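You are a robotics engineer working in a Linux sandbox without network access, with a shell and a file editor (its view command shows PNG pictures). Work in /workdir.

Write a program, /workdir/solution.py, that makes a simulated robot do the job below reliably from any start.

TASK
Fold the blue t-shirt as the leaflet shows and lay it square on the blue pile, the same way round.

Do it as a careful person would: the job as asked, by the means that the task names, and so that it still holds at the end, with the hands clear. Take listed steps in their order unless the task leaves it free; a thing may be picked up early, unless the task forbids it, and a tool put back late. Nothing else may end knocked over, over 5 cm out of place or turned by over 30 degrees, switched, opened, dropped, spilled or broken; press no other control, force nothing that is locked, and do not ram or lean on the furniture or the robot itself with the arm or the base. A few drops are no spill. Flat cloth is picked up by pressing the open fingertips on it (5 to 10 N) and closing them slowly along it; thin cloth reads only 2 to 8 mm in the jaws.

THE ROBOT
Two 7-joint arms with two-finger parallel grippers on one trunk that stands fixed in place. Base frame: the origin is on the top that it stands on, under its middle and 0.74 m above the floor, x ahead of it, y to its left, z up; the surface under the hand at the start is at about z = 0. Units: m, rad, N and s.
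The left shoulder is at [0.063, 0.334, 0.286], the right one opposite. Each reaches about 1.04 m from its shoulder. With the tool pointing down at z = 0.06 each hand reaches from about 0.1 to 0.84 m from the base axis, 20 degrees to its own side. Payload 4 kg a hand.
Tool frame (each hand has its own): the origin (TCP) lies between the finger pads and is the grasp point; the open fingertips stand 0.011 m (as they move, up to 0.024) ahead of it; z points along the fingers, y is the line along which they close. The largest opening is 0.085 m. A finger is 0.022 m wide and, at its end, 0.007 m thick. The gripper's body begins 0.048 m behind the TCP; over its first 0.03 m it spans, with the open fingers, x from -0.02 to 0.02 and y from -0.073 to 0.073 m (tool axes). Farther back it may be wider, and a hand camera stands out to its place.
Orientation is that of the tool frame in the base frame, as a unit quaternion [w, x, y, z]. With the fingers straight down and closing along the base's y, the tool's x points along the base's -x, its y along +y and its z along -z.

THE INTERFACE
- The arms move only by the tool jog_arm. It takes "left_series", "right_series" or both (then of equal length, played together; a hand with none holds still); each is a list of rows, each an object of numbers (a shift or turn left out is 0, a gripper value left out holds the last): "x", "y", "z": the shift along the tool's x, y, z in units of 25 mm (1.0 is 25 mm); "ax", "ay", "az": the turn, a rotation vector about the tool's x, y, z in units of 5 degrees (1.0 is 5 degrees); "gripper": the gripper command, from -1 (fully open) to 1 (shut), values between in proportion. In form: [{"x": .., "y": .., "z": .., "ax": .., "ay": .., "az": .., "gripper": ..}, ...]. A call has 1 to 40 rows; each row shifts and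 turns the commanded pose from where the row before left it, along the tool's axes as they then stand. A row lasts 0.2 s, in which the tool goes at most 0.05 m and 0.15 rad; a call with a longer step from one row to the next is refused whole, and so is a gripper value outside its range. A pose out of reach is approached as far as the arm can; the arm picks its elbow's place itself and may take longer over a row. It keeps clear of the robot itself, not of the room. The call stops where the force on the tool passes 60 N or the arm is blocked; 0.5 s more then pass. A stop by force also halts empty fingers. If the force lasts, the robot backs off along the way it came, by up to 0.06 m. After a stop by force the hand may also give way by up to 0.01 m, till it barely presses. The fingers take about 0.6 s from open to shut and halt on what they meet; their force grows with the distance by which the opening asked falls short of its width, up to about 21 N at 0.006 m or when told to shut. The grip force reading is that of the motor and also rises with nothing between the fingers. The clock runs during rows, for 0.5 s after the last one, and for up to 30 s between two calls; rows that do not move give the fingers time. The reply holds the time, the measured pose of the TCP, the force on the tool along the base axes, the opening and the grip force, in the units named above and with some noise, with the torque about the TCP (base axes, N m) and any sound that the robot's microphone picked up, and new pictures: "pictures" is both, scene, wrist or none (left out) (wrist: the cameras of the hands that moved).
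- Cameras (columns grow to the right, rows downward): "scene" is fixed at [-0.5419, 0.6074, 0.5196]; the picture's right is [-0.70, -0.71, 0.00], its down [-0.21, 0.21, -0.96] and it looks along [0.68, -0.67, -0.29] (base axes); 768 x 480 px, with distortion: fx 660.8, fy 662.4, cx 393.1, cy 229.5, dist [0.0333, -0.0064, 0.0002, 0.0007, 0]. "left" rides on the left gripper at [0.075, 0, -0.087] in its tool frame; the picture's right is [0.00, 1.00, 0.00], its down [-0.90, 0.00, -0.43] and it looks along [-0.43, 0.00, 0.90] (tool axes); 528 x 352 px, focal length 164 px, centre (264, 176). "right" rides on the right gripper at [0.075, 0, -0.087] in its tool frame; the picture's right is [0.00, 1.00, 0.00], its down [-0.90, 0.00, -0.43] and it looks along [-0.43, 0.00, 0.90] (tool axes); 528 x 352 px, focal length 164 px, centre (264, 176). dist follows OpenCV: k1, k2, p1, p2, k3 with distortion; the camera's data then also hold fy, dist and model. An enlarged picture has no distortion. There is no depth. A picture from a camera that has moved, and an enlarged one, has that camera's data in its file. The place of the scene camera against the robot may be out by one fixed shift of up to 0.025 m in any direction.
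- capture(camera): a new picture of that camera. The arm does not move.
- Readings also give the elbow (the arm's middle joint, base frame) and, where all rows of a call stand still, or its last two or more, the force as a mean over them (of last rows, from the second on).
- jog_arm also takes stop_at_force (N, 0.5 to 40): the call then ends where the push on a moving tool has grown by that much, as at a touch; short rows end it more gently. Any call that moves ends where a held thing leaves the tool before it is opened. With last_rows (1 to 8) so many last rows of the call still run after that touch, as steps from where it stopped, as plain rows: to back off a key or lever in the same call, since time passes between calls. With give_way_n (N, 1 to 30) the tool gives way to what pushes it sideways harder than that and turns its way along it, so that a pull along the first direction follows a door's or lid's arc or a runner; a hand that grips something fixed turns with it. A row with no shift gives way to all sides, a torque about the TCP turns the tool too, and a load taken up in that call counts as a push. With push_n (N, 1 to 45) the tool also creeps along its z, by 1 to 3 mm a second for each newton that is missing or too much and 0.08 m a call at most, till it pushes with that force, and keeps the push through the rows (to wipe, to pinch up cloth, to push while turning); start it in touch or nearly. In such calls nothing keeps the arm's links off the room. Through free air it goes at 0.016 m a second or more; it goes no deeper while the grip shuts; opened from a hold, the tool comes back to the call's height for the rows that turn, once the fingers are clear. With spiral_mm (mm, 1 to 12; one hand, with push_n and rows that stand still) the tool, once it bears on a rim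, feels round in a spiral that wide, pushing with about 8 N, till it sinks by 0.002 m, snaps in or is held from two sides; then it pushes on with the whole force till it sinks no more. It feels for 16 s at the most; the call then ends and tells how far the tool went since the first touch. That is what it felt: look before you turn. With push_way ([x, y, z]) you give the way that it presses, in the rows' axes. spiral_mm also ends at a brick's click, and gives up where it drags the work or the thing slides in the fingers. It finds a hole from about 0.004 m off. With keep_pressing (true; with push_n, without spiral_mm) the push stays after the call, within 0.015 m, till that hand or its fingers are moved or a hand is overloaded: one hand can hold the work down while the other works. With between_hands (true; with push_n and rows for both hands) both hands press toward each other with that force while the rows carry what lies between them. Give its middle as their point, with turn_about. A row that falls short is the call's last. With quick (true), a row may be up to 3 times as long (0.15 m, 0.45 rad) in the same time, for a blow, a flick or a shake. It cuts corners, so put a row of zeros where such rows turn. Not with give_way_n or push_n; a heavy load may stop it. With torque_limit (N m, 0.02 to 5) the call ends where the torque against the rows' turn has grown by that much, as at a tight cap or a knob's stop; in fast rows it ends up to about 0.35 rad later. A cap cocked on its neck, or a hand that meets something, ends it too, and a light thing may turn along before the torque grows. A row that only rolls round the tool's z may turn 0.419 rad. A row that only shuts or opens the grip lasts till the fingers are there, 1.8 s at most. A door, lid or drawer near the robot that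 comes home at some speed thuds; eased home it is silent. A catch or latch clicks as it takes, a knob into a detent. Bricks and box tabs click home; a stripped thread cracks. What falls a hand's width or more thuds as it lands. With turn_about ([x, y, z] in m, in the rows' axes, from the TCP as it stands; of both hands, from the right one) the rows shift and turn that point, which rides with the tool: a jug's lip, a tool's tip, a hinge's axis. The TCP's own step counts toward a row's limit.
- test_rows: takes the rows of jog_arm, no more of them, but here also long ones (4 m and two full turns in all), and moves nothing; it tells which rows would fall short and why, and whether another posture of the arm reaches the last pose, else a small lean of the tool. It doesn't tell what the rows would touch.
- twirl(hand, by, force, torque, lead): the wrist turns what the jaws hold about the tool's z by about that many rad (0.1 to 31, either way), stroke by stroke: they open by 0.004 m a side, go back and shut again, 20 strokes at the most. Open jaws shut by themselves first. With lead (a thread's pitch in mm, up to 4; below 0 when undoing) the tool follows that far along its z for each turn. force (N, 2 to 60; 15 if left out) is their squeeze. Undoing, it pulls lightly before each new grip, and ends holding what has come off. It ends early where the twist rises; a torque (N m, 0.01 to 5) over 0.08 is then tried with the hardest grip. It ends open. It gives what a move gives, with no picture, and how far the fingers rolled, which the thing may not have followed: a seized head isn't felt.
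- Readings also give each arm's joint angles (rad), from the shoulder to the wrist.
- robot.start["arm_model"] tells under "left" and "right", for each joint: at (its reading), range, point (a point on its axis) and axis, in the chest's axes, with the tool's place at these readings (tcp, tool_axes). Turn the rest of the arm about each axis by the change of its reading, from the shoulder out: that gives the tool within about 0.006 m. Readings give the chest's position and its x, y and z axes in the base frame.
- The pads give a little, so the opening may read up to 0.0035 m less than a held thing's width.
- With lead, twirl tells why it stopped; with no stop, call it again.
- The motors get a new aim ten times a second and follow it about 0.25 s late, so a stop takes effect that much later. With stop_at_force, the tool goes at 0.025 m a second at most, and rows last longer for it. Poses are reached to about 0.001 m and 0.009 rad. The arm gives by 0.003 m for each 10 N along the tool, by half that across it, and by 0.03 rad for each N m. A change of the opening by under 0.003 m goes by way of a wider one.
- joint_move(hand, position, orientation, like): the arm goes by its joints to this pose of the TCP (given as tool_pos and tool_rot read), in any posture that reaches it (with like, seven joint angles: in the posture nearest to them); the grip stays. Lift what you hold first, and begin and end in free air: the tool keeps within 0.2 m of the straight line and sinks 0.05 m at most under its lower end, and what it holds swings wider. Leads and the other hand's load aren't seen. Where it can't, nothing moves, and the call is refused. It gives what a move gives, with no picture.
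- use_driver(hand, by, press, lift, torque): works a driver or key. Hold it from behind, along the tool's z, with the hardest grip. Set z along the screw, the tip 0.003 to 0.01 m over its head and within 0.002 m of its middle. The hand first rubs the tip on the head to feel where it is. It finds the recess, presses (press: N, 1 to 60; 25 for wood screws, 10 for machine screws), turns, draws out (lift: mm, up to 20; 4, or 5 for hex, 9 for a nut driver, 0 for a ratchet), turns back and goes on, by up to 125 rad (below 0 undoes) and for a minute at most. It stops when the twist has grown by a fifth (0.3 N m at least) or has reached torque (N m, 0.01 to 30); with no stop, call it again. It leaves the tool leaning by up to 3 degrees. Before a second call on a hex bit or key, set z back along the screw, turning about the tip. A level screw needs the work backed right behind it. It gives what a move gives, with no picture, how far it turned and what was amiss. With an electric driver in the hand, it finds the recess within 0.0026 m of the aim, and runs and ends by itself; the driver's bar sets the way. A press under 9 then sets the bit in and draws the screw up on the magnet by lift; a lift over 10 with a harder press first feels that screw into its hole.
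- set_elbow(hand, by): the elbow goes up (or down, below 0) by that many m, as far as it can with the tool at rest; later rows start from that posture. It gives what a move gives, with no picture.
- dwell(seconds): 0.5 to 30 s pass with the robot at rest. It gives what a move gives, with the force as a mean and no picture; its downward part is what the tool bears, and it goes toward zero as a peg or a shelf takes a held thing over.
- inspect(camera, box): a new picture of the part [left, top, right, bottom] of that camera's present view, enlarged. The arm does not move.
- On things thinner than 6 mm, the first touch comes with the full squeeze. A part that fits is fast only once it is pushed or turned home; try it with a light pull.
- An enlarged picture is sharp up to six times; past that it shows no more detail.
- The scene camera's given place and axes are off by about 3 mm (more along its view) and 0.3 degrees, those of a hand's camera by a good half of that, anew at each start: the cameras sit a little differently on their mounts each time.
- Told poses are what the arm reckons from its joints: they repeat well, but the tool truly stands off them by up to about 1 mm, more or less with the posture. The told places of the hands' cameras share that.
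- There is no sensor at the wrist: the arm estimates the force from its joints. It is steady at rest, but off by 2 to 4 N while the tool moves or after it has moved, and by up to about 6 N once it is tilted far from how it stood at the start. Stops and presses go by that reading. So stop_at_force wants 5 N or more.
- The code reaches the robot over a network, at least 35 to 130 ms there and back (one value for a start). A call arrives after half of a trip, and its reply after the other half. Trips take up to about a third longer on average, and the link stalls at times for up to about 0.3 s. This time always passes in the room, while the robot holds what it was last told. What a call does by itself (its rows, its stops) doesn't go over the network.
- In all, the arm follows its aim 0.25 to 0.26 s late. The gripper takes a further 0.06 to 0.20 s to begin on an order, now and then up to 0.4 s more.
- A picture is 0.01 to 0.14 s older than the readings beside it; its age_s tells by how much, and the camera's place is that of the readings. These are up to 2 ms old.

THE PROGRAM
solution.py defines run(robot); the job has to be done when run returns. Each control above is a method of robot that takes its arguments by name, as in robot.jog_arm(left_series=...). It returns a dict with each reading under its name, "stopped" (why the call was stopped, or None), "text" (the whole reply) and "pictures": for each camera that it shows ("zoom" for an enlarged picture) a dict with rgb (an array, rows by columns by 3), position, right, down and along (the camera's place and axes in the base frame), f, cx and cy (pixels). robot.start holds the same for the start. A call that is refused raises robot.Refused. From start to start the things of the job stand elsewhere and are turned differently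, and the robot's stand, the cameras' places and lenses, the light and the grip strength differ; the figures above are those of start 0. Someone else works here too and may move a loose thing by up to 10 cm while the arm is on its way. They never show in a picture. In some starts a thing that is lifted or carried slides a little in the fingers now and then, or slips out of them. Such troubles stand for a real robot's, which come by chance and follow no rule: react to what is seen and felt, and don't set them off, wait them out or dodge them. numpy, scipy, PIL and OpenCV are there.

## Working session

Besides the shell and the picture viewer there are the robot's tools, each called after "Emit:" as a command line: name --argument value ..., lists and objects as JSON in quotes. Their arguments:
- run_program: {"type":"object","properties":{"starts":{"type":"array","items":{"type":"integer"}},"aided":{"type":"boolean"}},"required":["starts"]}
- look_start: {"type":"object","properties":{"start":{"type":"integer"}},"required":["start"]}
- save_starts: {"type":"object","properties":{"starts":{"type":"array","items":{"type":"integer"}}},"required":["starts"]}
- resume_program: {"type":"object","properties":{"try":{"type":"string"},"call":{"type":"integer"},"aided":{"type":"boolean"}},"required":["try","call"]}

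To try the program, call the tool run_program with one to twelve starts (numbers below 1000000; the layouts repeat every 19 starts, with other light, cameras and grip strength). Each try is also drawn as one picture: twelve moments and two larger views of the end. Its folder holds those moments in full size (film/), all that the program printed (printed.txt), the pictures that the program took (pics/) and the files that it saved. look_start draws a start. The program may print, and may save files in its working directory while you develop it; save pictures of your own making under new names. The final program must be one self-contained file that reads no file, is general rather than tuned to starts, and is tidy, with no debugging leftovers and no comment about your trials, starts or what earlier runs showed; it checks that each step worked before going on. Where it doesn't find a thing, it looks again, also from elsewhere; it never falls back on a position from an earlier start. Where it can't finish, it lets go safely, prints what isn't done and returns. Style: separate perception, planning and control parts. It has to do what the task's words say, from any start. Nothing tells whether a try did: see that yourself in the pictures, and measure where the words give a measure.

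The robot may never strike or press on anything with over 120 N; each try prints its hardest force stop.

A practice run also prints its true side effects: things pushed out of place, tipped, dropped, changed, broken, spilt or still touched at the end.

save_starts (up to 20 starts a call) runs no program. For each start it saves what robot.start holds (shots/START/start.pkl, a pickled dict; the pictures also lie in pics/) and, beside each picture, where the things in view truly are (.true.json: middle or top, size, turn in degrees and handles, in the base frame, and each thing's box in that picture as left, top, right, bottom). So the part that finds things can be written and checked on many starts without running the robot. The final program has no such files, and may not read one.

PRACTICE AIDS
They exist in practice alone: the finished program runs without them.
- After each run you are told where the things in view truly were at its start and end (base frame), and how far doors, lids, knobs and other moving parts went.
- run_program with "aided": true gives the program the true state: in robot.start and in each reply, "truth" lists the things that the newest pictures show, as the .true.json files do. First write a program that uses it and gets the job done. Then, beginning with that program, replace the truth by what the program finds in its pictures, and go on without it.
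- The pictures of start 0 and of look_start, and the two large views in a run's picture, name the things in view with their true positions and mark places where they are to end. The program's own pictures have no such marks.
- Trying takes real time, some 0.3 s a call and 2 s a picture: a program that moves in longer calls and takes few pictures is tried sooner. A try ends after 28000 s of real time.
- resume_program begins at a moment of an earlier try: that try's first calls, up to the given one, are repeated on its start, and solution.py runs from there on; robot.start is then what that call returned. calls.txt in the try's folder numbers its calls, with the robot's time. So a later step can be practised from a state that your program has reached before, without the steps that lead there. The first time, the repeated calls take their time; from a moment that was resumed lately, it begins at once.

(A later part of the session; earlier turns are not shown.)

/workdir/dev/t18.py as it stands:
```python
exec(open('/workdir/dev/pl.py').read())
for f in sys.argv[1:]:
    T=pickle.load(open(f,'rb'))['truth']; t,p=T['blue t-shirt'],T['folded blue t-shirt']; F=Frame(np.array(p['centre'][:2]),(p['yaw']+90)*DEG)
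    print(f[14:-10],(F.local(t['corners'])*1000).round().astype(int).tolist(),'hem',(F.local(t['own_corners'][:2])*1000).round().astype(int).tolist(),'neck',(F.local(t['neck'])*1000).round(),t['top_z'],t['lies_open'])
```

```bash
cd /workdir && F=$(for s in 115 116 117 119 120 121 123 124 128 129 131; do ls runs/037_start$s/*final.pkl | if [ $s = 128 ]; then head -1; else tail -1; fi; done); python dev/t18.py $F; python dev/fin.py 400 4 $F
```

```text
115/034 [[94, -93], [75, 99], [-112, 70], [-110, -94]] hem [[88, 51], [84, -60]] neck [96.  4.] 0.096 0.28
116/047 [[103, -96], [98, 96], [-96, 93], [-103, -74]] hem [[89, 57], [93, -69]] neck [107.   8.] 0.097 0.28
117/037 [[104, -98], [80, 109], [-100, 75], [-96, -94]] hem [[89, 44], [112, -47]] neck [108.  -9.] 0.103 0.28
119/026 [[-101, -92], [110, -74], [78, 106], [-114, 76]] hem [[73, 40], [87, -62]] neck [107.  19.] 0.099 0.28
120/026 [[-108, -93], [100, -65], [50, 107], [-119, 68]] hem [[70, 46], [85, -38]] neck [96.  8.] 0.1 0.27
121/030 [[-103, -92], [92, -99], [70, 100], [-123, 62]] hem [[73, 40], [98, -57]] neck [93. 13.] 0.103 0.27
123/026 [[92, -90], [70, 102], [-114, 77], [-102, -94]] hem [[80, 67], [88, -55]] neck [97. 11.] 0.098 0.28
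124/042 [[101, -95], [90, 99], [-115, 82], [-99, -81]] hem [[69, 53], [91, -58]] neck [103.  10.] 0.1 0.28
128/030 [[98, -218], [212, -46], [55, 32], [-38, -122]] hem [[123, -3], [191, -39]] neck [141.  -3.] 0.09 0.26
129/026 [[-97, -95], [103, -86], [98, 80], [-105, 71]] hem [[70, 36], [85, -33]] neck [110.   8.] 0.098 0.27
131/026 [[86, -107], [89, 96], [-114, 81], [-108, -91]] hem [[78, 37], [89, -85]] neck [100.  12.] 0.096 0.29
runs/037_start115/034_final.pkl my pile [-0.002 -0.004] 0.4 [0.216 0.177] 0.059 top 0.096
runs/037_start116/047_final.pkl my pile [0.005 0.021] -3.8 [0.216 0.177] 0.059 top 0.097
runs/037_start117/037_final.pkl my pile [0. 0.] 0.7 [0.213 0.176] 0.062 top 0.103
runs/037_start119/026_final.pkl my pile [ 0.001 -0.   ] 1.0 [0.212 0.176] 0.062 top 0.099
runs/037_start120/026_final.pkl my pile [-0. -0.] 1.3 [0.216 0.179] 0.057 top 0.1
runs/037_start121/030_final.pkl my pile [-0.     0.001] 1.1 [0.214 0.177] 0.061 top 0.103
runs/037_start123/026_final.pkl my pile [-0.003  0.001] 1.5 [0.219 0.18 ] 0.059 top 0.098
runs/037_start124/042_final.pkl my pile [-0.001 -0.001] 1.7 [0.216 0.177] 0.059 top 0.1
runs/037_start128/030_final.pkl my pile [ 0.09  -0.069] 64.0 [0.212 0.176] 0.059 top 0.09
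runs/037_start129/026_final.pkl my pile [-0.002  0.004] 3.0 [0.219 0.181] 0.055 top 0.098
runs/037_start131/026_final.pkl my pile [-0.001  0.001] 1.2 [0.217 0.179] 0.056 top 0.096
```

View /workdir/pics/m.png

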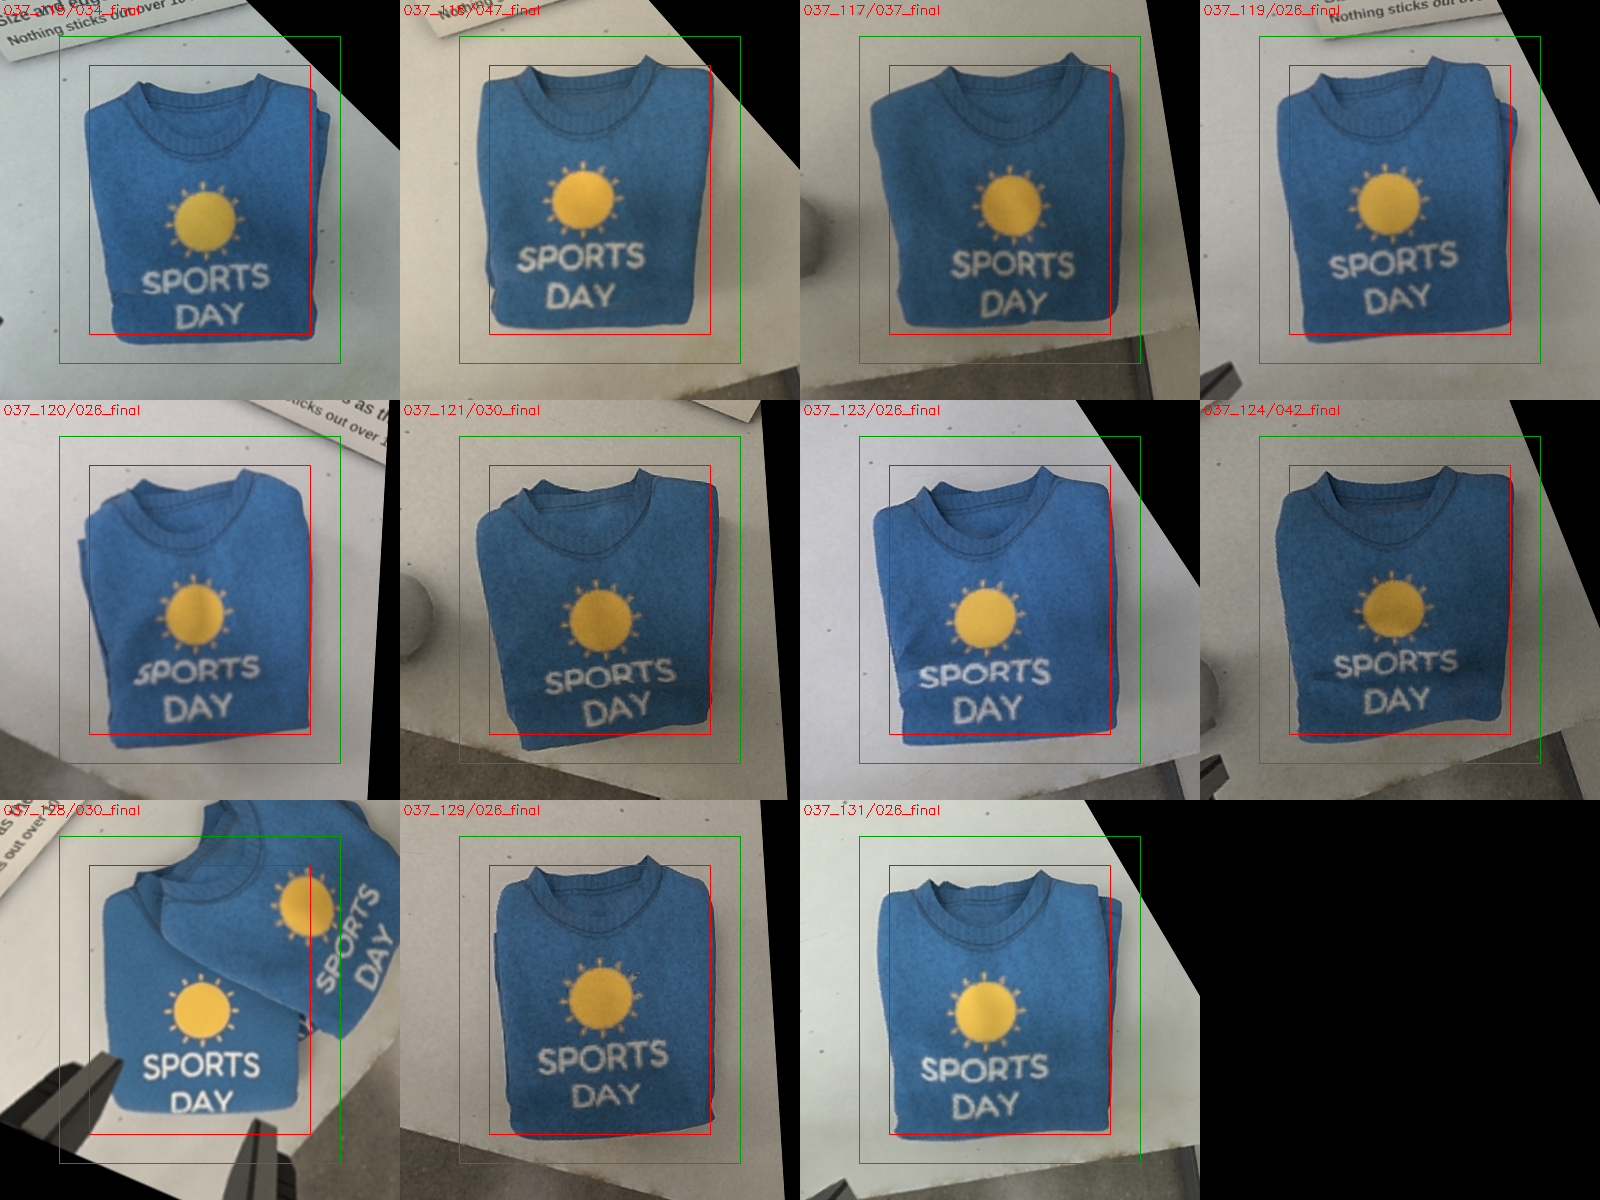

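```bash
cd /workdir && grep -n -A32 "PLAN TurnOver" runs/037_start128/log.txt | grep -v " dev " | cut -c1-220; echo; grep -n -A32 "PLAN TurnOver" runs/037_start116/log.txt | grep -v " dev "| cut -c1-220; grep -h "PLAN TurnOver" runs/037_*/log.txt | cut -c1-250; grep -h "PILE" runs/037_*/log.txt
```

```text
289:[154 t399 r3448] PLAN TurnOver cost 8.6 strain 0.05 [0.0, 0.0, 1.0] [-0.0, -0.0, -0.203, -1.0, 0.0, -0.0, 0.033, -0.463, 0.611] [[6, 23, 40], [5, 15, 35]]
290-[154 t399 r3448] travel ['l', 'r']
291-[155 t412 r3470]   . joi l [0.176, -0.078, 0.141] F[-1, 2, 1] g84.7 r [0.383, -0.491, 0.33] F[-1, 2, 1] g85.1
292-[156 t416 r3478]   . joi l [0.175, -0.078, 0.141] F[0, 2, 0] g84.7 r [0.312, -0.122, 0.141] F[-1, 0, -2] g85.1
293-[157 t418 r3482]   . jog l [0.184, -0.065, 0.08] F[1, 3, 0] g39.1 r [0.314, -0.105, 0.08] F[0, -1, 2] g39.1
294-[158 t418 r3483] KEEP 27 hover open 0.26 top 0.042
295-[159 t418 r3484] hover agree 0.849 0.994 -0.001
296-[160 t418 r3485] KEEP 28 hover open 0.26 top 0.042
297-[161 t418 r3486] hover agree 0.972 0.979 -0.003
298-[162 t420 r3520]   . jog l [0.187, -0.07, 0.029] F[0, 3, 5] g39.5 r [0.312, -0.105, 0.029] F[0, 0, 9] g39.5
299-[163 t422 r3628]   . jog l [0.184, -0.085, 0.031] F[1, 4, 8] g8.4 r [0.308, -0.118, 0.032] F[1, 4, 13] g8.7
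300-[164 t428 r3905]   . jog l [0.183, -0.084, 0.042] F[1, 4, 0] g7.6 r [0.308, -0.12, 0.04] F[-3, 0, 0] g6.8
301-[164 t428 r3905] GRIP [0.008, 0.007]
303-[165 t432 r3964]   . jog l [0.348, -0.244, 0.297] F[1, 3, -1] g7.6 r [0.47, -0.309, 0.293] F[-2, 0, 0] g6.8
305-[166 t435 r4041]   . jog l [0.389, -0.452, 0.153] F[0, -1, -2] g7.6 r [0.498, -0.54, 0.139] F[-3, 1, 1] g6.8
307-[167 t437 r4093]   . jog l [0.338, -0.544, 0.111] F[2, 0, -1] g7.6 r [0.441, -0.641, 0.092] F[-3, -1, 2] g6.8
308-[169 t437 r4106] KEEP 29 held open 0.24 top 0.11
309-[170 t438 r4134]   . jog l [0.336, -0.545, 0.113] F[-1, 3, 0] g40.5 r [0.442, -0.641, 0.092] F[1, -1, 1] g39.5
311-[171 t440 r4170]   . jog l [0.31, -0.5, 0.199] F[-2, 0, 1] g40.5 r [0.405, -0.707, 0.183] F[0, -2, 3] g39.5
312-[171 t440 r4171] travel ['l', 'r']
313-[172 t451 r4188]   . joi l [0.32, -0.045, 0.48] F[-1, 1, -2] g40.5 r [0.405, -0.707, 0.183] F[-1, -1, -1] g39.5
314-[173 t455 r4193]   . joi l [0.32, -0.045, 0.48] F[-1, 1, -1] g40.5 r [0.384, -0.491, 0.33] F[0, -2, -1] g39.5
315-[175 t455 r4196] KEEP 30 final open 0.26 top 0.09
316-[175 t455 r4196] ONPILE [-0.018, 0.127] -8 beyond [[0.024, 0.135], [0.009, 0.009]] sun 1.014
317-[175 t455 r4196] TROUBLE <run_path>.Trouble: it does not lie square
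318-[176 t456 r4198]   . jog l [0.32, -0.045, 0.48] F[-1, 0, -1] g40.5 r [0.384, -0.491, 0.33] F[1, -2, 0] g39.5
319-[176 t456 r4198] travel ['r', 'l']
320-[177 t459 r4202]   . joi l [0.32, -0.045, 0.48] F[-1, 0, -1] g40.5 r [0.34, -0.52, 0.451] F[1, 0, 0] g39.5
321-[178 t461 r4204]   . jog l [0.32, -0.045, 0.48] F[-1, 0, -1] g85.1 r [0.34, -0.52, 0.45] F[1, -1, -1] g85.1

445:[256 t611 r4758] PLAN TurnOver cost 6.7 strain 0.03 [0.0, 0.0, 1.0] [-0.0, -0.0, -1.405, -1.0, -0.011, -0.028, 0.027, 0.159, 0.611] [[6, 36, 22], [5, 29, 35]]
446-[256 t611 r4758] travel ['l', 'r']
447-[257 t622 r4773]   . joi l [0.226, -0.096, 0.141] F[-2, 0, 1] g85.1 r [0.366, -0.426, 0.33] F[0, 0, 0] g85.1
448-[258 t625 r4779]   . joi l [0.226, -0.096, 0.141] F[-1, 0, 1] g85.1 r [0.364, -0.053, 0.141] F[1, 0, 0] g85.1
449-[259 t626 r4780]   . jog l [0.226, -0.079, 0.08] F[-1, 2, 0] g39.1 r [0.356, -0.039, 0.08] F[1, 0, 1] g39.6
450-[260 t626 r4781] KEEP 44 hover open 0.27 top 0.034
451-[261 t626 r4782] hover agree 0.843 0.993 -0.002
452-[262 t626 r4783] KEEP 45 hover open 0.27 top 0.034
453-[263 t626 r4783] hover agree 0.999 0.957 -0.005
454-[264 t628 r4797]   . jog l [0.232, -0.081, 0.028] F[-1, 1, 9] g39.6 r [0.354, -0.038, 0.028] F[0, 1, 8] g40.0
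455-[265 t631 r4853]   . jog l [0.236, -0.095, 0.031] F[0, 2, 8] g8.7 r [0.359, -0.051, 0.031] F[-1, 4, 12] g8.5
456-[266 t637 r5004]   . jog l [0.235, -0.095, 0.041] F[1, -2, -2] g8.0 r [0.358, -0.054, 0.041] F[-1, 1, 0] g7.6
457-[266 t637 r5004] GRIP [0.008, 0.008]
459-[267 t641 r5106]   . jog l [0.39, -0.265, 0.301] F[0, -1, -2] g4.8 r [0.505, -0.342, 0.297] F[-3, 3, -2] g4.4
461-[268 t644 r5196]   . jog l [0.407, -0.385, 0.147] F[-1, 1, 2] g4.4 r [0.464, -0.51, 0.14] F[-2, 2, 0] g4.4
463-[269 t646 r5230]   . jog l [0.306, -0.438, 0.098] F[1, 0, 3] g4.8 r [0.36, -0.562, 0.092] F[2, 2, 3] g4.4
464-[271 t646 r5235] KEEP 46 held open 0.27 top 0.097
465-[272 t648 r5258]   . jog l [0.306, -0.437, 0.097] F[0, -1, -2] g40.5 r [0.359, -0.562, 0.093] F[-1, 0, -2] g40.5
467-[273 t649 r5267]   . jog l [0.26, -0.423, 0.2] F[-2, 0, -2] g40.5 r [0.29, -0.597, 0.182] F[-1, 1, 0] g40.5
468-[273 t649 r5267] travel ['l', 'r']
469-[274 t660 r5277]   . joi l [0.32, -0.045, 0.481] F[-2, -1, -1] g40.7 r [0.29, -0.597, 0.182] F[0, 0, 0] g40.5
470-[275 t666 r5286]   . joi l [0.32, -0.045, 0.48] F[0, 0, 0] g40.7 r [0.371, -0.438, 0.33] F[-1, 0, 0] g40.5
471-[277 t666 r5288] KEEP 47 final open 0.28 top 0.097
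472-[277 t666 r5288] ONPILE [0.002, -0.002] 5 beyond [[0.013, 0.006], [0.006, 0.007]] sun 1.147
473-[277 t666 r5288] DONE
474-[277 t666 r5288] travel ['r', 'l']
475-[278 t669 r5292]   . joi l [0.32, -0.045, 0.48] F[0, 0, -1] g40.7 r [0.341, -0.52, 0.45] F[0, 0, 0] g40.5
476-[279 t670 r5293]   . jog l [0.32, -0.045, 0.48] F[0, 0, -1] g85.1 r [0.34, -0.52, 0.45] F[0, 0, 0] g85.1
477-[279 t670 r5293] END
[179 t480 r4078] PLAN TurnOver cost 4.9 strain 0.02 [0.0, 0.0, 1.0] [-0.0, -0.0, -0.761, -1.0, -0.0, 0.0, 0.029, 0.116, 0.61] [[6, 31, 15], [5, 15, 35]]
[256 t611 r4758] PLAN TurnOver cost 6.7 strain 0.03 [0.0, 0.0, 1.0] [-0.0, -0.0, -1.405, -1.0, -0.011, -0.028, 0.027, 0.159, 0.611] [[6, 36, 22], [5, 29, 35]]
[186 t443 r3856] PLAN TurnOver cost 60.6 strain 0.19 [0.0, 0.0, 1.0] [-0.047, 0.0, -0.783, -1.0, 0.044, -0.005, 0.028, -0.811, 0.611] [[7, 40, 71], [5, 15, 35]]
[129 t330 r3021] PLAN TurnOver cost 5.1 strain 0.02 [0.0, 0.0, 1.0] [-0.0, -0.0, -0.971, -1.0, -0.016, -0.003, 0.029, -0.347, 0.611] [[6, 21, 23], [5, 19, 35]]
[129 t322 r2599] PLAN TurnOver cost 6.7 strain 0.03 [0.0, 0.0, 1.0] [-0.0, -0.0, -0.592, -1.0, 0.0, 0.0, 0.033, -0.473, 0.611] [[6, 12, 34], [5, 15, 35]]
[152 t392 r3550] PLAN TurnOver cost 19.9 strain 0.07 [0.0, 1.0, 1.0] [-0.001, 0.001, -1.842, -1.0, 0.015, 0.009, 0.03, -0.867, 0.607] [[15, 25, 55], [12, 19, 35]]
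[128 t334 r3120] PLAN TurnOver cost 10.5 strain 0.12 [0.0, 0.0, 1.0] [-0.0, -0.0, -0.796, -1.0, 0.0, 0.0, 0.03, -0.311, 0.611] [[4, 40, 32], [7, 16, 35]]
[249 t634 r4806] PLAN TurnOver cost 74.0 strain 0.28 [0.0, 1.0, 1.0] [-0.01, -0.001, -0.509, -1.0, 0.019, -0.005, 0.012, -1.052, 0.523] [[5, 50, 61], [22, 12, 31]]
[154 t399 r3448] PLAN TurnOver cost 8.6 strain 0.05 [0.0, 0.0, 1.0] [-0.0, -0.0, -0.203, -1.0, 0.0, -0.0, 0.033, -0.463, 0.611] [[6, 23, 40], [5, 15, 35]]
[129 t336 r2788] PLAN TurnOver cost 7.1 strain 0.06 [0.0, 0.0, 1.0] [-0.0, -0.0, -0.785, -1.0, -0.004, -0.001, 0.033, -0.448, 0.611] [[6, 21, 34], [5, 17, 35]]
[127 t315 r2851] PLAN TurnOver cost 5.4 strain 0.03 [0.0, 0.0, 1.0] [-0.0, -0.0, -1.211, -1.0, -0.005, 0.001, 0.03, -0.332, 0.611] [[6, 22, 22], [5, 18, 35]]
[179 t480 r4075] PILE [-0.001, 0.001] 0.505 [0.216, 0.177]
[200 t536 r4770] ONPILE [-0.008, -0.008] 3 beyond [[0.001, 0.011], [0.011, 0.02]] sun 1.168
[256 t611 r4753] PILE [-0.002, -0.014] 1.364 [0.217, 0.186]
[277 t666 r5288] ONPILE [0.002, -0.002] 5 beyond [[0.013, 0.006], [0.006, 0.007]] sun 1.147
[186 t443 r3846] PILE [-0.0, 0.0] 0.0 [0.213, 0.177]
[208 t495 r4312] ONPILE [0.041, 0.016] 2 beyond [[0.039, 0.03], [-0.004, -0.001]] sun 1.104
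[221 t519 r4658] ONPILE [0.004, 0.001] -1 beyond [[0.017, 0.019], [0.0, 0.017]] sun 1.148
[129 t330 r3016] PILE [0.0, 0.001] -0.643 [0.213, 0.176]
[150 t378 r3732] ONPILE [-0.0, 0.003] 7 beyond [[0.012, 0.014], [0.014, 0.011]] sun 1.207
[129 t322 r2594] PILE [0.0, 0.0] 0.142 [0.216, 0.178]
[150 t370 r3326] ONPILE [-0.008, 0.006] 3 beyond [[0.002, 0.013], [0.017, 0.007]] sun 1.123
[152 t392 r3547] PILE [-0.0, 0.0] -0.322 [0.214, 0.177]
[175 t435 r4070] ONPILE [-0.008, 0.0] 6 beyond [[0.003, 0.014], [0.019, 0.014]] sun 1.222
[128 t334 r3117] PILE [0.0, 0.0] -0.075 [0.219, 0.18]
[149 t385 r3891] ONPILE [-0.006, 0.004] 2 beyond [[0.007, 0.015], [0.01, 0.011]] sun 1.159
[249 t634 r4794] PILE [-0.001, -0.0] 0.262 [0.215, 0.178]
[273 t693 r5279] ONPILE [0.002, 0.006] 1 beyond [[0.006, 0.016], [0.01, 0.01]] sun 1.111
[211 t513 r4426] PILE [0.001, 0.001] -0.779 [0.214, 0.177]
[154 t399 r3441] PILE [0.0, -0.0] -0.087 [0.212, 0.176]
[175 t455 r4196] ONPILE [-0.018, 0.127] -8 beyond [[0.024, 0.135], [0.009, 0.009]] sun 1.014
[183 t464 r4213] ONPILE [-0.018, 0.126] -7 beyond [[0.024, 0.135], [0.008, 0.009]] sun 1.003
[199 t495 r4618] ONPILE [-0.022, 0.127] -9 beyond [[0.024, 0.135], [0.009, 0.009]] sun 0.965
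[215 t525 r4984] ONPILE [0.023, 0.125] -62 beyond [[0.024, 0.135], [0.009, 0.009]] sun 0.928
[231 t565 r5277] ONPILE [-0.035, 0.127] 4 beyond [[0.024, 0.135], [0.011, 0.009]] sun 0.957
[129 t336 r2784] PILE [0.0, -0.0] 0.401 [0.219, 0.181]
[150 t390 r3732] ONPILE [0.005, -0.015] 1 beyond [[0.012, -0.006], [0.007, 0.016]] sun 1.28
[127 t315 r2847] PILE [0.0, 0.0] -0.178 [0.217, 0.179]
[148 t368 r3813] ONPILE [-0.004, -0.003] 1 beyond [[0.003, 0.014], [0.011, 0.018]] sun 1.206
```

```bash
cd /workdir && cat src/d_strokes.py
```

```text
# ======================================================================================================================
# Planning: strokes
# ======================================================================================================================

APPROACH = .115
MARGIN = .02
SAFE_STRAIN = .75


@dataclass
class Pinch:
    """A hold on an edge of the cloth. One finger pins it, `bite` inside the edge; the other sweeps in from `clear` outside.

    `thickness` is that of the pressed cloth and `floor` the height of what it lies on. `run` is the way along the edge that
    ends up pointing to the other hand.
    """
    edge: np.ndarray
    inward: np.ndarray
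    bite: float = .022
    clear: float = .006
    thickness: float = .002
    floor: float = 0.
    run: np.ndarray = None

    @property
    def gap(self):
        return self.bite + self.clear

    @property
    def held(self):
        """The place of the cloth that ends up at the shut fingertips."""
        return self.edge + self.inward * self.bite

    @property
    def height(self):
        return self.floor + .7 * self.thickness

    @property
    def lean(self):
        """The lean of the wrist that sets the outer finger on the floor while the inner one is on the cloth."""
        return -self.inward * self.thickness / (self.gap + FINGER_THICKNESS)


@dataclass
class Track:
    """The way of one hand's shut fingertips, with the hand's turn since the pinch and the lean of its wrist."""
    tips: np.ndarray
    turned: np.ndarray
    lean: np.ndarray


class Stroke:
    """One move of the cloth with one hand or both, from the pinches to the release.

    `tracks` gives the ideal tracks for a batch of settings. `starts` are settings to begin the search from, and `scales`
    tell how far a setting may stray for one unit of cost. `play` tells the same, in degrees, for the hand at the pinch, on
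    the way and at the release: its yaw, its lean along the fingers' width and its lean along their closing line. The fingers
    let go by `opening` and go on by `parting` as they draw back. With `widest`, the hands find their span by feel. A hold that
    has caught all layers keeps the fingers at least `full_hold` apart. A `rough` stroke is worth finishing with one hand.
    """
    pinches = ()
    starts = np.zeros((1, 0))
    scales = np.zeros(0)
    play = ((8, 10, 1.5), (8, 15, 20), (6, 12, 10))
    phases = ()
    speed = .15
    opening = .05
    parting = 0.
    widest = None
    full_hold = 0.
    rough = False

    def tracks(self, settings):
        raise NotImplementedError

    def faults(self, settings, tracks, room):
        """What speaks against the settings for the cloth's sake."""
        return np.zeros((len(settings), 0))

    def collar_angle(self, settings, before):
        """Where the collar will point after the stroke; None if that cannot be told."""
        return before


@dataclass
class Plan:
    """For each hand: its pinch, its first posture and its poses. These run from over the pinch to clear of the cloth."""
    stroke: Stroke
    settings: np.ndarray
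    pinches: dict
    postures: dict
    poses: dict
    cost: float
    strain: float
    mode: np.ndarray
    freedom: np.ndarray

    @property
    def safe(self):
        return self.strain < SAFE_STRAIN

    @property
    def price(self):
        return self.cost + 30 * self.strain + 200 * (not self.safe)


class Planner:
    """Bends a stroke's ideal tracks as little as it can till both arms can follow them freely."""
    PER_HAND = 10
    # For each round of the search: how many options stay in it, and how hard strains count.
    ROUNDS = ((24, .7), (16, .7), (12, .7), (10, 1.5), (8, 1.5), (6, 1.5), (6, 3), (5, 3), (4, 3), (4, 6), (3, 6), (2, 6), (2, 6),
              (1, 6))
    ROUGH_ROUNDS = ((12, .7), (7, .7), (5, 1.5), (3, 1.5), (3, 3), (2, 3), (2, 6), (1, 6), (1, 6))

    def __init__(self, arms, room):
        self.arms, self.room, self.stiffness = arms, room, 1.
        self.random = np.random.default_rng(0)
        self.shunned, self.reached = set(), None

    def shun(self, plan):
        """Keeps the searches off a way of holding that the arms could not carry out."""
        self.shunned.add((type(plan.stroke), tuple(plan.mode)))

    def plan(self, stroke):
        """The best plan of a few searches."""
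        plans = []
        for scatter in (0., .8, 1.3):
            plans.append(self.search(stroke, scatter=scatter))
            if plans[-1].price < 50:
                break
        return min(plans, key=lambda plan: plan.price)

    def refit(self, plan, at, postures):
        """A begun plan, fitted anew from its pose numbered `at` on, where the arms truly stand in `postures`."""
        self.reached = at, postures
        fresh = self.search(plan.stroke, plan)
        self.reached = None
        for hand in HANDS:
            fresh.poses[hand][:at], fresh.postures[hand][:at] = plan.poses[hand][:at], plan.postures[hand][:at]
        return fresh

    def search(self, stroke, begun=None, scatter=0., rounds=ROUNDS):
        """Tries both ways to share the pinches and both sides for each camera, and refines the most promising."""
        modes = list(itertools.product((0, 1), repeat=3))
        options = list(itertools.product(stroke.starts, [m for m in modes if (type(stroke), m) not in self.shunned] or modes))
        free = np.ones(2 * self.PER_HAND + len(stroke.scales))
        if begun:
            options = [(begun.settings - begun.freedom[2 * self.PER_HAND:] * stroke.scales, begun.mode)]
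            free[:4] = free[self.PER_HAND:self.PER_HAND + 4] = 0
        starts, modes = np.array([start for start, _ in options]), np.array([mode for _, mode in options])
        x = free * self.random.normal(0, scatter, (len(modes), len(free))) + (begun.freedom if begun else 0.)
        self.stiffness = rounds[0][1]
        costs = (self.judge(stroke, starts, modes, x)[0] ** 2).sum(1)
        for staying, self.stiffness in rounds:
            best = np.argsort(costs)[:staying]
            starts, modes, x = starts[best], modes[best], x[best]
            x, costs = self.improve(stroke, starts, modes, x, free)
        best = [np.argmin(costs)]
        _, strain, settings, poses, postures = self.judge(stroke, starts[best], modes[best], x[best])
        log('plan', type(stroke).__name__, '%.1f %.2f' % (costs.min(), strain.max()))  #D
        return Plan(stroke, settings[0], dict(zip(HANDS[::1 - 2 * modes[best[0], 0]], stroke.pinches)),
                    {hand: postures[hand][0] for hand in HANDS},
                    {hand: list(zip(poses[hand][0][0], poses[hand][1][0])) for hand in HANDS},
                    costs.min(), strain.max(), modes[best[0]], x[best[0]])

    def improve(self, stroke, starts, modes, x, free):
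        """One Levenberg-Marquardt step for every option."""
        def residuals(trials):
            repeats = trials.shape[1]
            found = self.judge(stroke, starts.repeat(repeats, 0), modes.repeat(repeats, 0), trials.reshape(-1, size))[0]
            return found.reshape(len(x), repeats, -1)

        size, nudge = x.shape[1], .02
        found = residuals(x[:, None] + nudge * np.eye(size + 1, size, -1))
        slopes = np.clip((found[:, 1:] - found[:, :1]) / nudge, -200, 200) * free[:, None]
        normal, gradient = slopes @ slopes.swapaxes(1, 2), slopes @ found[:, 0, :, None]
        steps = [np.zeros_like(x)]
        for damping, share in ((0, 1), (0, .5), (0, .15), (5, 1), (40, 1), (400, 1), (4000, 1)):
            step = -np.linalg.solve(normal + np.diag(damping + 1 - free), gradient)[..., 0]
            steps.append(share * step / np.maximum(np.abs(step).max(1, keepdims=True) / 1.5, 1))
        trials = x[:, None] + np.stack(steps, 1)
        costs = (residuals(trials) ** 2).sum(2)
        return trials[np.arange(len(x)), costs.argmin(1)], costs.min(1)

    def judge(self, stroke, starts, modes, x):
        """Residuals of a batch of candidates. A strain of 1 stands for a touch or a joint at its stop."""
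        settings = starts + x[:, 2 * self.PER_HAND:] * stroke.scales
        tracks = stroke.tracks(settings)
        poses, firsts, leaps = {}, {}, []
        at, reached = self.reached or (-1, None)
        for k, (hand, arm) in enumerate(self.arms.items()):
            own = x[:, k * self.PER_HAND:(k + 1) * self.PER_HAND]
            idle, role = np.divmod(modes[:, 0] ^ k, len(tracks))
            position, rotation = poses[hand] = self.hand_poses(stroke, tracks, role, modes[:, 1 + k], own[:, 1:])
            position[idle > 0], rotation[idle > 0] = REST[hand]
            if reached:
                place, axes = arm.pose(reached[hand])
                leaps += [(position[:, at] - place) / .05, (rotation[:, at] - axes).reshape(len(x), -1) / .25]
                position[:, :at + 1], rotation[:, :at + 1] = place, axes
                firsts[hand] = np.tile(reached[hand], (len(x), 1))
            else:
                firsts[hand] = arm.posture(position[:, 0], rotation[:, 0], .6 * own[:, 0])
        postures, strains = self.follow(firsts, poses)
        strains = strains[..., at + 1:]
        crossed = np.maximum(poses['right'][0][:, [0, -1], 1] - poses['left'][0][:, [0, -1], 1], 0) / .1
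        residuals = np.hstack([x, self.stiffness * strains.reshape(len(x), -1), crossed, *leaps,
                               stroke.faults(settings, tracks, self.room)])
        return residuals, strains, settings, poses, postures

    def follow(self, firsts, poses):
        """The postures in which the arms follow batches of poses, and the strains on the way."""
        postures, centres, strains = {}, {}, []
        for hand in HANDS:
            arm, (position, rotation) = self.arms[hand], poses[hand]
            aim, q = arm.within_reach(position, rotation), [firsts[hand]]
            for t in range(1, aim.shape[1]):
                nearer = (q[-1] + arm.step(q[-1], aim[:, t], rotation[:, t])) / 2
                for _ in range(2):
                    nearer = arm.step(nearer, aim[:, t], rotation[:, t])
                q.append(nearer)
            q = postures[hand] = np.stack(q, 1)
            centres[hand] = arm.spheres(q)
            strains += [*(1 - self.room.gaps(centres[hand]) / MARGIN), (arm.stretch(position, rotation) - .982) / .02,
                        *np.moveaxis(1 - arm.room_in_joints(q) / JOINT_MARGINS, -1, 0)]
        strains.append(1 - between(centres['left'], centres['right']) / MARGIN)
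        return postures, np.maximum(np.stack(strains, 1), 0)

    def is_free(self, postures, paths):
        """Whether the hands can go from these postures through these lists of poses; a hand without one stays."""
        count, poses = max(map(len, paths.values())), {}
        for hand in HANDS:
            now = self.arms[hand].pose(postures[hand])
            poses[hand] = [np.array(part)[None] for part in zip(now, *paths.get(hand, [now] * count))]
        strains = self.follow({hand: postures[hand][None] for hand in HANDS}, poses)[1]
        return bool(np.all(strains <= np.maximum(strains[..., :1] + .1, 1.1)))

    @staticmethod
    def hand_poses(stroke, tracks, role, camera_side, freedom):
        """TCP positions and rotations of the hand that takes the pinch numbered `role`."""
        def own(name, *shape):
            both = [np.broadcast_to(getattr(track, name), (len(role), len(stroke.phases)) + shape) for track in tracks]
            return np.stack(both)[role, np.arange(len(role))]

        blend = np.maximum(1 - np.abs(np.array(stroke.phases)[:, None] - np.arange(3)), 0)
        knots = freedom.reshape(-1, 3, 3) * np.array(stroke.play) * DEG
        knots[:, 1:, 0] += knots[:, :1, 0]
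        extra = blend @ knots
        first = np.array([bearing(pinch.inward) for pinch in stroke.pinches])[role] + math.pi * (camera_side - .5)
        yaw = first[:, None] + own('turned') + extra[..., 0]
        side = heading(yaw)
        lean = own('lean', 2) + blend[:, :1] * np.array([pinch.lean for pinch in stroke.pinches])[role, None]
        rotation = tool_frame(yaw, lean + extra[..., 1:2] * side + extra[..., 2:] * left_of(side))
        corner = FINGER_WIDTH / 2 * np.abs(rotation[..., 2, :1])
        position = own('tips', 3) - TIP * rotation[..., 2] + UP * corner
        over = position[:, :1] - APPROACH * rotation[:, :1, :, 2]
        off = position[:, -1:] - .04 * rotation[:, -1:, :, 2] + raised(stroke.parting * unit(np.diff(own('tips', 3)[:, -2:, :2], axis=1)), 0.)
        rotation = rotation[:, [0, *range(len(stroke.phases)), -1, -1]]
        return np.concatenate([over, position, off, off - .06 * rotation[:, -1:, :, 2] + .01 * UP], 1), rotation


class Fold(Stroke):
    """Carries an edge over a crease. `crease` has its first axis pointing the way that the edge goes."""

    def __init__(self, pinches, crease, lean, landing, pull):
        self.pinches = pinches
        share = np.linspace(0, 1, 9)
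        self.phases = 2 * share
        self.ideal = []
        middle = np.mean([crease.local(pinch.held)[1] for pinch in pinches])
        for pinch in pinches:
            radius, side = crease.local(pinch.held) * (-1, 1)
            ahead, arch = -radius * np.cos(math.pi * share), np.sin(math.pi * share)
            height = pinch.height + (landing - pinch.height) * share + min(radius + .006, .78 * radius + .018) * arch
            side = side + np.sign(side - middle) * pull * np.minimum(4 * share, 1)
            self.ideal.append(Track(raised(crease.world(np.stack([ahead, side], -1)), height), 0 * share,
                                    lean * share[:, None] * crease.along))

    def tracks(self, settings):
        return self.ideal


class Drag(Stroke):
    """Draws the cloth along by an edge, as from the frame `source` to the frame `target`."""
    SLACK = .006
    speed = .08
    opening = .04
    parting = .015

    def __init__(self, pinches, source, target):
        self.pinches, self.phases = pinches, np.linspace(0, 2, 5)
        share = np.array([0, .1, .5, .8, 1])
        self.ideal = []
        for pinch in pinches:
            way = target.world(source.local(pinch.held)) - pinch.held - self.SLACK * pinch.inward
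            tips = raised(pinch.held + share[:, None] * way, pinch.height + .008 * np.sign(share))
            self.ideal.append(Track(tips, share * wrap(target.angle - source.angle), -40 * DEG * share[:, None] * pinch.inward))

    def tracks(self, settings):
        return self.ideal


class Lay(Stroke):
    """Lifts the cloth by two pinches till it hangs free, and draws it down flat with the hands going ahead of it.

    The settings are where the middle between the hands ends, how far the line between them turns, the way of the hands (1 to
    the left of the line from the first pinch to the second, -1 to its right), the detour that they make in carrying, how far
    the cloth slides once it has touched down, and how far each wrist leans ahead at the end.
    """
    RISE, CARRY, SINK = 4, 8, 7
< truncated lines 310-323 >
....CARRY), np.linspace(1, 2, self.SINK + 1)[1:]]

    def end(self, settings):
        return Frame(self.goal.world(settings[..., None, :2]), (self.line + settings[..., 2] + settings[..., 3] * math.pi / 2)[..., None])

    def descent(self):
        """Marks of the way down: the step, the way still to go, the height, and the shares of the slide and the span."""
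        return [(0, self.drop + .02, self.drop + .02, 1, 1), (1, self.drop - .045, self.drop - .03, 1, 1),
                (self.SINK - 1, .04, self.landing + .008, 0, 1), (self.SINK, 0, self.landing, 0, .97)]

    def tracks(self, settings):
        def ramp(before, count):
            return np.clip((np.arange(len(self.phases)) - before) / count, 0, 1)

        rise, carry, sink = ramp(0, self.RISE), ramp(self.RISE - 1, self.CARRY), ramp(self.RISE + self.CARRY, self.SINK)
        first, second = self.pinches[0].held, self.pinches[1].held
        end = self.end(settings)
        steps, *columns = np.array(self.descent()).T
        behind, height, sliding, taut = (np.interp(sink * self.SINK, steps, column) for column in columns)
        behind, height = behind + settings[:, 6:7] * sliding, self.floor + height
        height = self.pinches[0].height * (1 - rise) + height * rise
        middle = (first + second) / 2 * (1 - carry[:, None]) + (end.origin - behind[..., None] * end.along) * carry[:, None]
        middle = middle + settings[:, None, 4:6] * np.sin(math.pi * carry)[:, None]
        turned = settings[:, 2:3] * carry
        spread = ramp(self.RISE + self.CARRY - 1, 1) if self.widest else rise
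        span = length(second - first) * (1 - spread) + self.span * spread * taut
        ahead = heading(self.line + turned + settings[:, 3:4] * math.pi / 2)
        tracks = []
        for pinch, sign, lean in zip(self.pinches, (-1, 1), settings.T[7:, :, None]):
            twist = 0 if pinch.run is None else wrap(bearing(sign * (first - second)) - bearing(pinch.run))
            trailing = np.maximum(-lean, 0) * sink
            tips = raised(middle + sign * span[:, None] / 2 * heading(self.line + turned) - .02 * trailing[..., None] * ahead,
                          height + .035 * trailing)
            tracks.append(Track(tips, turned + twist * rise, (15 * DEG * (rise - sink) + lean * sink)[..., None] * ahead))
        return tracks

    def faults(self, settings, tracks, room):
        """The cloth has to hang clear of everything, in front of the robot, and to come down on free table."""
        first, second = (track.tips[:, self.RISE:] for track in tracks)
        top = np.linspace(first, second, 5, axis=-2)
        hanging = top[:, :self.CARRY + 1, ::2] - self.drop * UP
        faults = [(.02 - room.distances(hanging).min(0)) / .04, (.06 - top[..., 0].min(-1)) / .02,
                  (.1 - length(top[..., None, :2] - COLUMNS).min((-1, -2))) / .015, (.6 * self.slide - settings[:, 6]) / .008]
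        if self.footprint is not None:
            faults.append((.015 - room.free_table(self.end(settings).world(self.footprint))) / .015)
        return np.maximum(np.hstack([fault.reshape(len(settings), -1) for fault in faults]), 0)


class Shake(Lay):
    """Lays crumpled cloth out near `place` by two of its tips; the hands find by feel how far apart they can go."""
    play = ((25, 14, 4), (35, 25, 35), (25, 20, 2))
    drop, landing, widest = .44, .02, .42

    def __init__(self, pinches, place, ways=(1, -1), span=.28):
        span = max(length(pinches[0].edge - pinches[1].edge), span)
        self.footprint = np.array([(-back * self.drop, side * (span + back * .12)) for back in np.linspace(0, 1, 6)
                                   for side in np.linspace(-.5, .5, 5)])
        super().__init__(pinches, span, Frame(place.world((SHIRT_LENGTH, 0)), place.angle), ways, (.04, .04, .3))

    def collar_angle(self, settings, before):
        return None


class ShoulderLay(Lay):
    """Lays the shirt near `place` by its shoulders, with the same face up."""
    play = ((15, 12, 3), (30, 25, 35), (20, 20, 2))
    drop, landing, widest = .4, .016, .3
    footprint = SHIRT_SPOTS - (.36, 0)

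    def __init__(self, shoulders, place):
        pinches = [Pinch(*shoulder, bite=.028, thickness=.003) for shoulder in shoulders]
        span = max(length(pinches[0].held - pinches[1].held), .24)
        super().__init__(pinches, span, Frame(place.world((.36, 0)), place.angle), (-1,), (.04, .04, .3))

    def collar_angle(self, settings, before):
        return self.end(settings).angle[0]


class HemLay(Lay):
    """Lays the shirt face down on `place` by the corners of its hem, or only somewhere near if it need not be `exact`."""
    drop, widest = SHIRT_LENGTH - .019, HEM_WIDTH - .025

    def __init__(self, frame, corners, face_up, place, edge=None, exact=True):
        pinches = []
        for side, corner in zip((-1, 1), corners):
            spot = corner - (.016 if exact else .045) * side * frame.across
            pinches.append(Pinch(edge(spot, -frame.along) if edge else spot, frame.along, run=-side * frame.across))
        if not exact:
            self.widest, self.footprint = self.widest - .058, (.02, 0) - SHIRT_SPOTS
        super().__init__(pinches, self.widest, Frame(place.world((.02, 0)), place.angle + math.pi), (-1 if face_up else 1,),
                         (.006, .006, .03) if exact else (.04, .04, .3))

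    def collar_angle(self, settings, before):
        return self.end(settings).angle[0] + math.pi


class TurnOver(Lay):
    """Lays the folded shirt on the pile by its crease. A wrist that cannot get ahead of its fingers there trails behind."""
    BITE, SPAN = .031, .125
    speed, slide, lean, opening, full_hold, rough = .22, .03, 35 * DEG, .04, .0046, False

    def __init__(self, packet, pile, edge=None):
        frame, half = packet.frame, packet.size[0] / 2
        pinches = [Pinch(edge(spot, -frame.along) if edge else spot, frame.along, self.BITE, .008, .003)
                   for spot in frame.world([(-half, -self.SPAN / 2), (-half, self.SPAN / 2)])]
        self.drop, self.floor = 2 * half - self.BITE + .005, pile.top
        end = Frame(pile.frame.world((self.BITE - half - .014, 0)), pile.frame.angle + math.pi)
        super().__init__(pinches, 1.03 * self.SPAN, end, (-1,), (.02, .003, .015))
        ways = [(0, 1, 1)] + [(short, *leans) for short in (0, -.04) for leans in ((-1.2, 1), (1, -1.2))]
        self.starts = np.array([(short, *start[1:7], *self.lean * np.array(leans)) for start in self.starts for short, *leans in ways])

    def descent(self):
        """The shirt is let down beside the pile and drawn in over its edge, which smooths the hanging layers shut."""
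        return [(0, self.drop + .03, self.drop + .02, 1, 1), (1, self.drop + .015, self.drop - .04, 1, 1),
                (2, self.drop - .02, self.drop - .075, 0, 1), (self.SINK - 2, .085, self.landing + .018, 0, 1),
                (self.SINK, 0, self.landing, 0, .99)]

    def faults(self, settings, tracks, room):
        short, trailing = settings[:, :1], np.minimum(settings[:, 7:], 0)
        return np.hstack([super().faults(settings, tracks, room), 4 * np.tanh(short / .015), short / .012, 4 * trailing])


# ======================================================================================================================
# Planning: the leaflet's steps as strokes
# ======================================================================================================================

def shake_out(cloth, tips, place, face_down=True):
    """Lays the cloth out by two tips. For it to come `face_down`, what is on top stays on top unless it shows the print."""
    bulk = np.sign(Frame(tips[0][0], bearing(tips[1][0] - tips[0][0])).local(cloth.middle)[1])
    ways = [bulk if cloth.sun_showing > .1 else -bulk] if face_down else (1, -1)
    return Shake([Pinch(*tip, bite=.028, thickness=.003) for tip in tips], place, ways)


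def side_fold(frame, long, side, edge=None):
    """Folds in the side toward `side` of the frame's second axis. `edge` finds the cloth's edge; without it, it is ideal."""
    outward = side * frame.across
    spots = frame.world([(.025, side * .15), (long - .085, side * .17)])
    pinches = [Pinch(edge(spot, outward) if edge else spot, -outward) for spot in spots]
    low, high = frame.world([(s, side * half_width(s)) for s in (0, long)])
    return Fold(pinches, Frame(low, bearing(-side * left_of(high - low))), 25 * DEG, .012, .004)


def tuck(frame, s, w):
    """Folds in what sticks out to (s, w). A sleeve that lay under the body sticks out a little and turns about its seam."""
    side, out = np.sign(w), abs(w) - half_width(s)
    pinch = Pinch(frame.world((s, w)), -side * frame.across, min(out, .022))
    crease = .05 if s > .2 and out < .055 else min(half_width(s), abs(w) - pinch.bite - .01)
    return Fold([pinch], Frame(frame.world((s, side * crease)), bearing(pinch.inward)), 25 * DEG, .02, 0.)


def hem_fold(frame, long, edge=None):
    """Folds the hem up till it is just short of the collar."""
    spots = frame.world([(0, -.064), (0, .064)])
    pinches = [Pinch(edge(spot, -frame.along) if edge else spot, frame.along, thickness=.003) for spot in spots]
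    return Fold(pinches, Frame(frame.world(((long - .016) / 2, 0)), frame.angle), 35 * DEG, .022, .004)


def square_up(frame, packet, pile):
    """Draws the folded shirt square on the pile, by the point of its crease from which the rest trails to its place.

    None if that would take a push.
    """
    half, shift = packet.size[0] / 2, frame.local(pile.frame.origin)
    gyration = length(packet.size) ** 2 / 14
    aside = (-half * shift[1] - gyration * wrap(pile.frame.angle - frame.angle)) / min(shift[0], -.006)
    spot = -half, np.clip(aside, -.06, .06)
    if frame.local(pile.frame.world(spot))[0] > -half - .006:
        return None
    return Drag([Pinch(frame.world(spot), frame.along, .022, .012, .003, pile.top + .005)], frame, pile.frame)


def take_back(frame, pile, place):
    """Lifts a shirt off the pile by its shoulders, so that it falls open, and lays it on the table."""
    spots = frame.world([(pile.size[0] / 2 - .008, w) for w in (-.06, .06)])
    return Shake([Pinch(spot, -frame.along, .03, .012, .003, pile.top + .006) for spot in spots], place, span=.12)


def tip_pairs(cloth, room):
    tips = [tip for tip in cloth.tips() if room.distances(raised(tip[0] + .02 * tip[1], .06)).min() > .035]
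    return list(itertools.combinations(tips, 2))


def plan_shake(planner, cloth, stage, left_at=()):
    """A plan to take the cloth by two tips far apart; of open cloth, by two that lie along one side.

    Tips that the hands have just `left_at` would hang as before, so others go first.
    """
    def worth(pair):
        across = Frame(pair[0][0], bearing(pair[1][0] - pair[0][0])).local(cloth.outline)[:, 1]
        again = sum(length(tip - spot) < .07 for tip, _ in pair for spot in left_at)
        return length(pair[0][0] - pair[1][0]) - 1.5 * (cloth.area > .06) * min(across.max(), -across.min()) - .08 * again ** 2

    pairs = tip_pairs(cloth, planner.room)
    worths = np.array([worth(pair) for pair in pairs]) + planner.random.normal(0, .012 * len(left_at), len(pairs))
    plans = []
    for number in np.argsort(-worths)[:20]:
        plan = planner.plan(shake_out(cloth, pairs[number], stage))
        price = plan.price
        if price > 150:
            plan = planner.plan(shake_out(cloth, pairs[number], stage, face_down=False))
            price = plan.price + 120
        if plan.price < 180:
            plans.append((price - 2000 * worths[number], number, plan))
            if price < 80 or len(plans) > 3:
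                break
    return min(plans)[2] if plans else None


def plan_lay(planner, shirt, stage, place, by_shoulders):
    """A plan to lay the shirt by its shoulders or its hem; None unless they show and can be reached."""
    if not shirt.hem_shows:
        return None
    strokes = [ShoulderLay(shirt.shoulders, goal) for goal in (place, stage) if by_shoulders]
    strokes += [HemLay(shirt.frame, shirt.hem_corners, shirt.face_up, place, shirt.cloth.edge, exact) for exact in (True, False)]
    return next((plan for plan in map(planner.plan, strokes) if plan.price < 110), None)


def roomiest_place(room, angle, spots):
    """The frame, turned by `angle`, in which the spread shirt and hands at `spots` on both its sides have the most room."""
    x, y = np.meshgrid(np.arange(.1, .45, .01), np.arange(-.25, .25, .01))
    frames = Frame(np.stack([x.ravel(), y.ravel()], -1)[:, None] - SHIRT_LENGTH / 2 * heading(angle), angle)
    pinches = frames.world([(s, sign * w) for sign in (-1, 1) for s, w in spots])
    cloth = np.maximum(.02 - room.free_table(frames.world(SHIRT_SPOTS)), 0) / np.where(np.abs(SHIRT_SPOTS[:, 1]) > .18, .025, .01)
    hands = np.maximum(.1 - room.distances(raised(pinches, .1)).min(0), 0) / .04
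    cramped = np.maximum(.27 - length(pinches[:, :, None] - COLUMNS).min(-1), 0) / .06
    costs = (cloth ** 2).sum(1) + (hands ** 2 + cramped ** 2).sum(1) * 4 / len(spots)
    return Frame(frames.origin[costs.argmin(), 0], angle), costs.min()


def cheapest_place(planner, angles, spots, strokes):
    """Of the roomiest places at these angles, the one whose `strokes` suit the arms best."""
    places = []
    for place, price in sorted((roomiest_place(planner.room, angle, spots) for angle in angles), key=lambda found: found[1])[:10]:
        for stroke in strokes(place):
            if not places or price < min(places)[0]:
                price += planner.search(stroke, rounds=Planner.ROUGH_ROUNDS).price
        places.append((price, len(places), place))
        log('place', round(place.angle / DEG), place.world((.216, 0)), price)  #D
    return min(places)[2]


def ideal_hem_lay(source, place):
    return HemLay(source, source.world([(0, -HEM_WIDTH / 2), (0, HEM_WIDTH / 2)]), False, place)


def choose_place(planner):
    """Where to spread the shirt so that all of its folds and the way to the pile suit the arms."""
    def strokes(place):
        packet = Pile(Frame(place.world((SHIRT_LENGTH - pile.size[0] / 2, 0)), place.angle), pile.size, 0.)
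        return (side_fold(place, SHIRT_LENGTH, -1), side_fold(place, SHIRT_LENGTH, 1), hem_fold(place, SHIRT_LENGTH),
                TurnOver(packet, pile), ideal_hem_lay(place, place))

    pile = planner.room.pile
    spots = (.02, .14), (.31, .19), (.41, .07), (0, .07)
    return cheapest_place(planner, pile.frame.angle + np.arange(140, 321, 10) * DEG, spots, strokes)


def choose_stage(planner, cloth, place):
    """Where to shake the shirt out so that it can be laid from there on its place."""
    def strokes(stage):
        return shake_out(cloth, tips, stage), ideal_hem_lay(stage, place)

    tips = max(tip_pairs(cloth, planner.room), key=lambda pair: length(pair[0][0] - pair[1][0]), default=None)
    return cheapest_place(planner, np.arange(0, 360, 20) * DEG, ((0, .14), (.41, .15)), strokes) if tips else place
```

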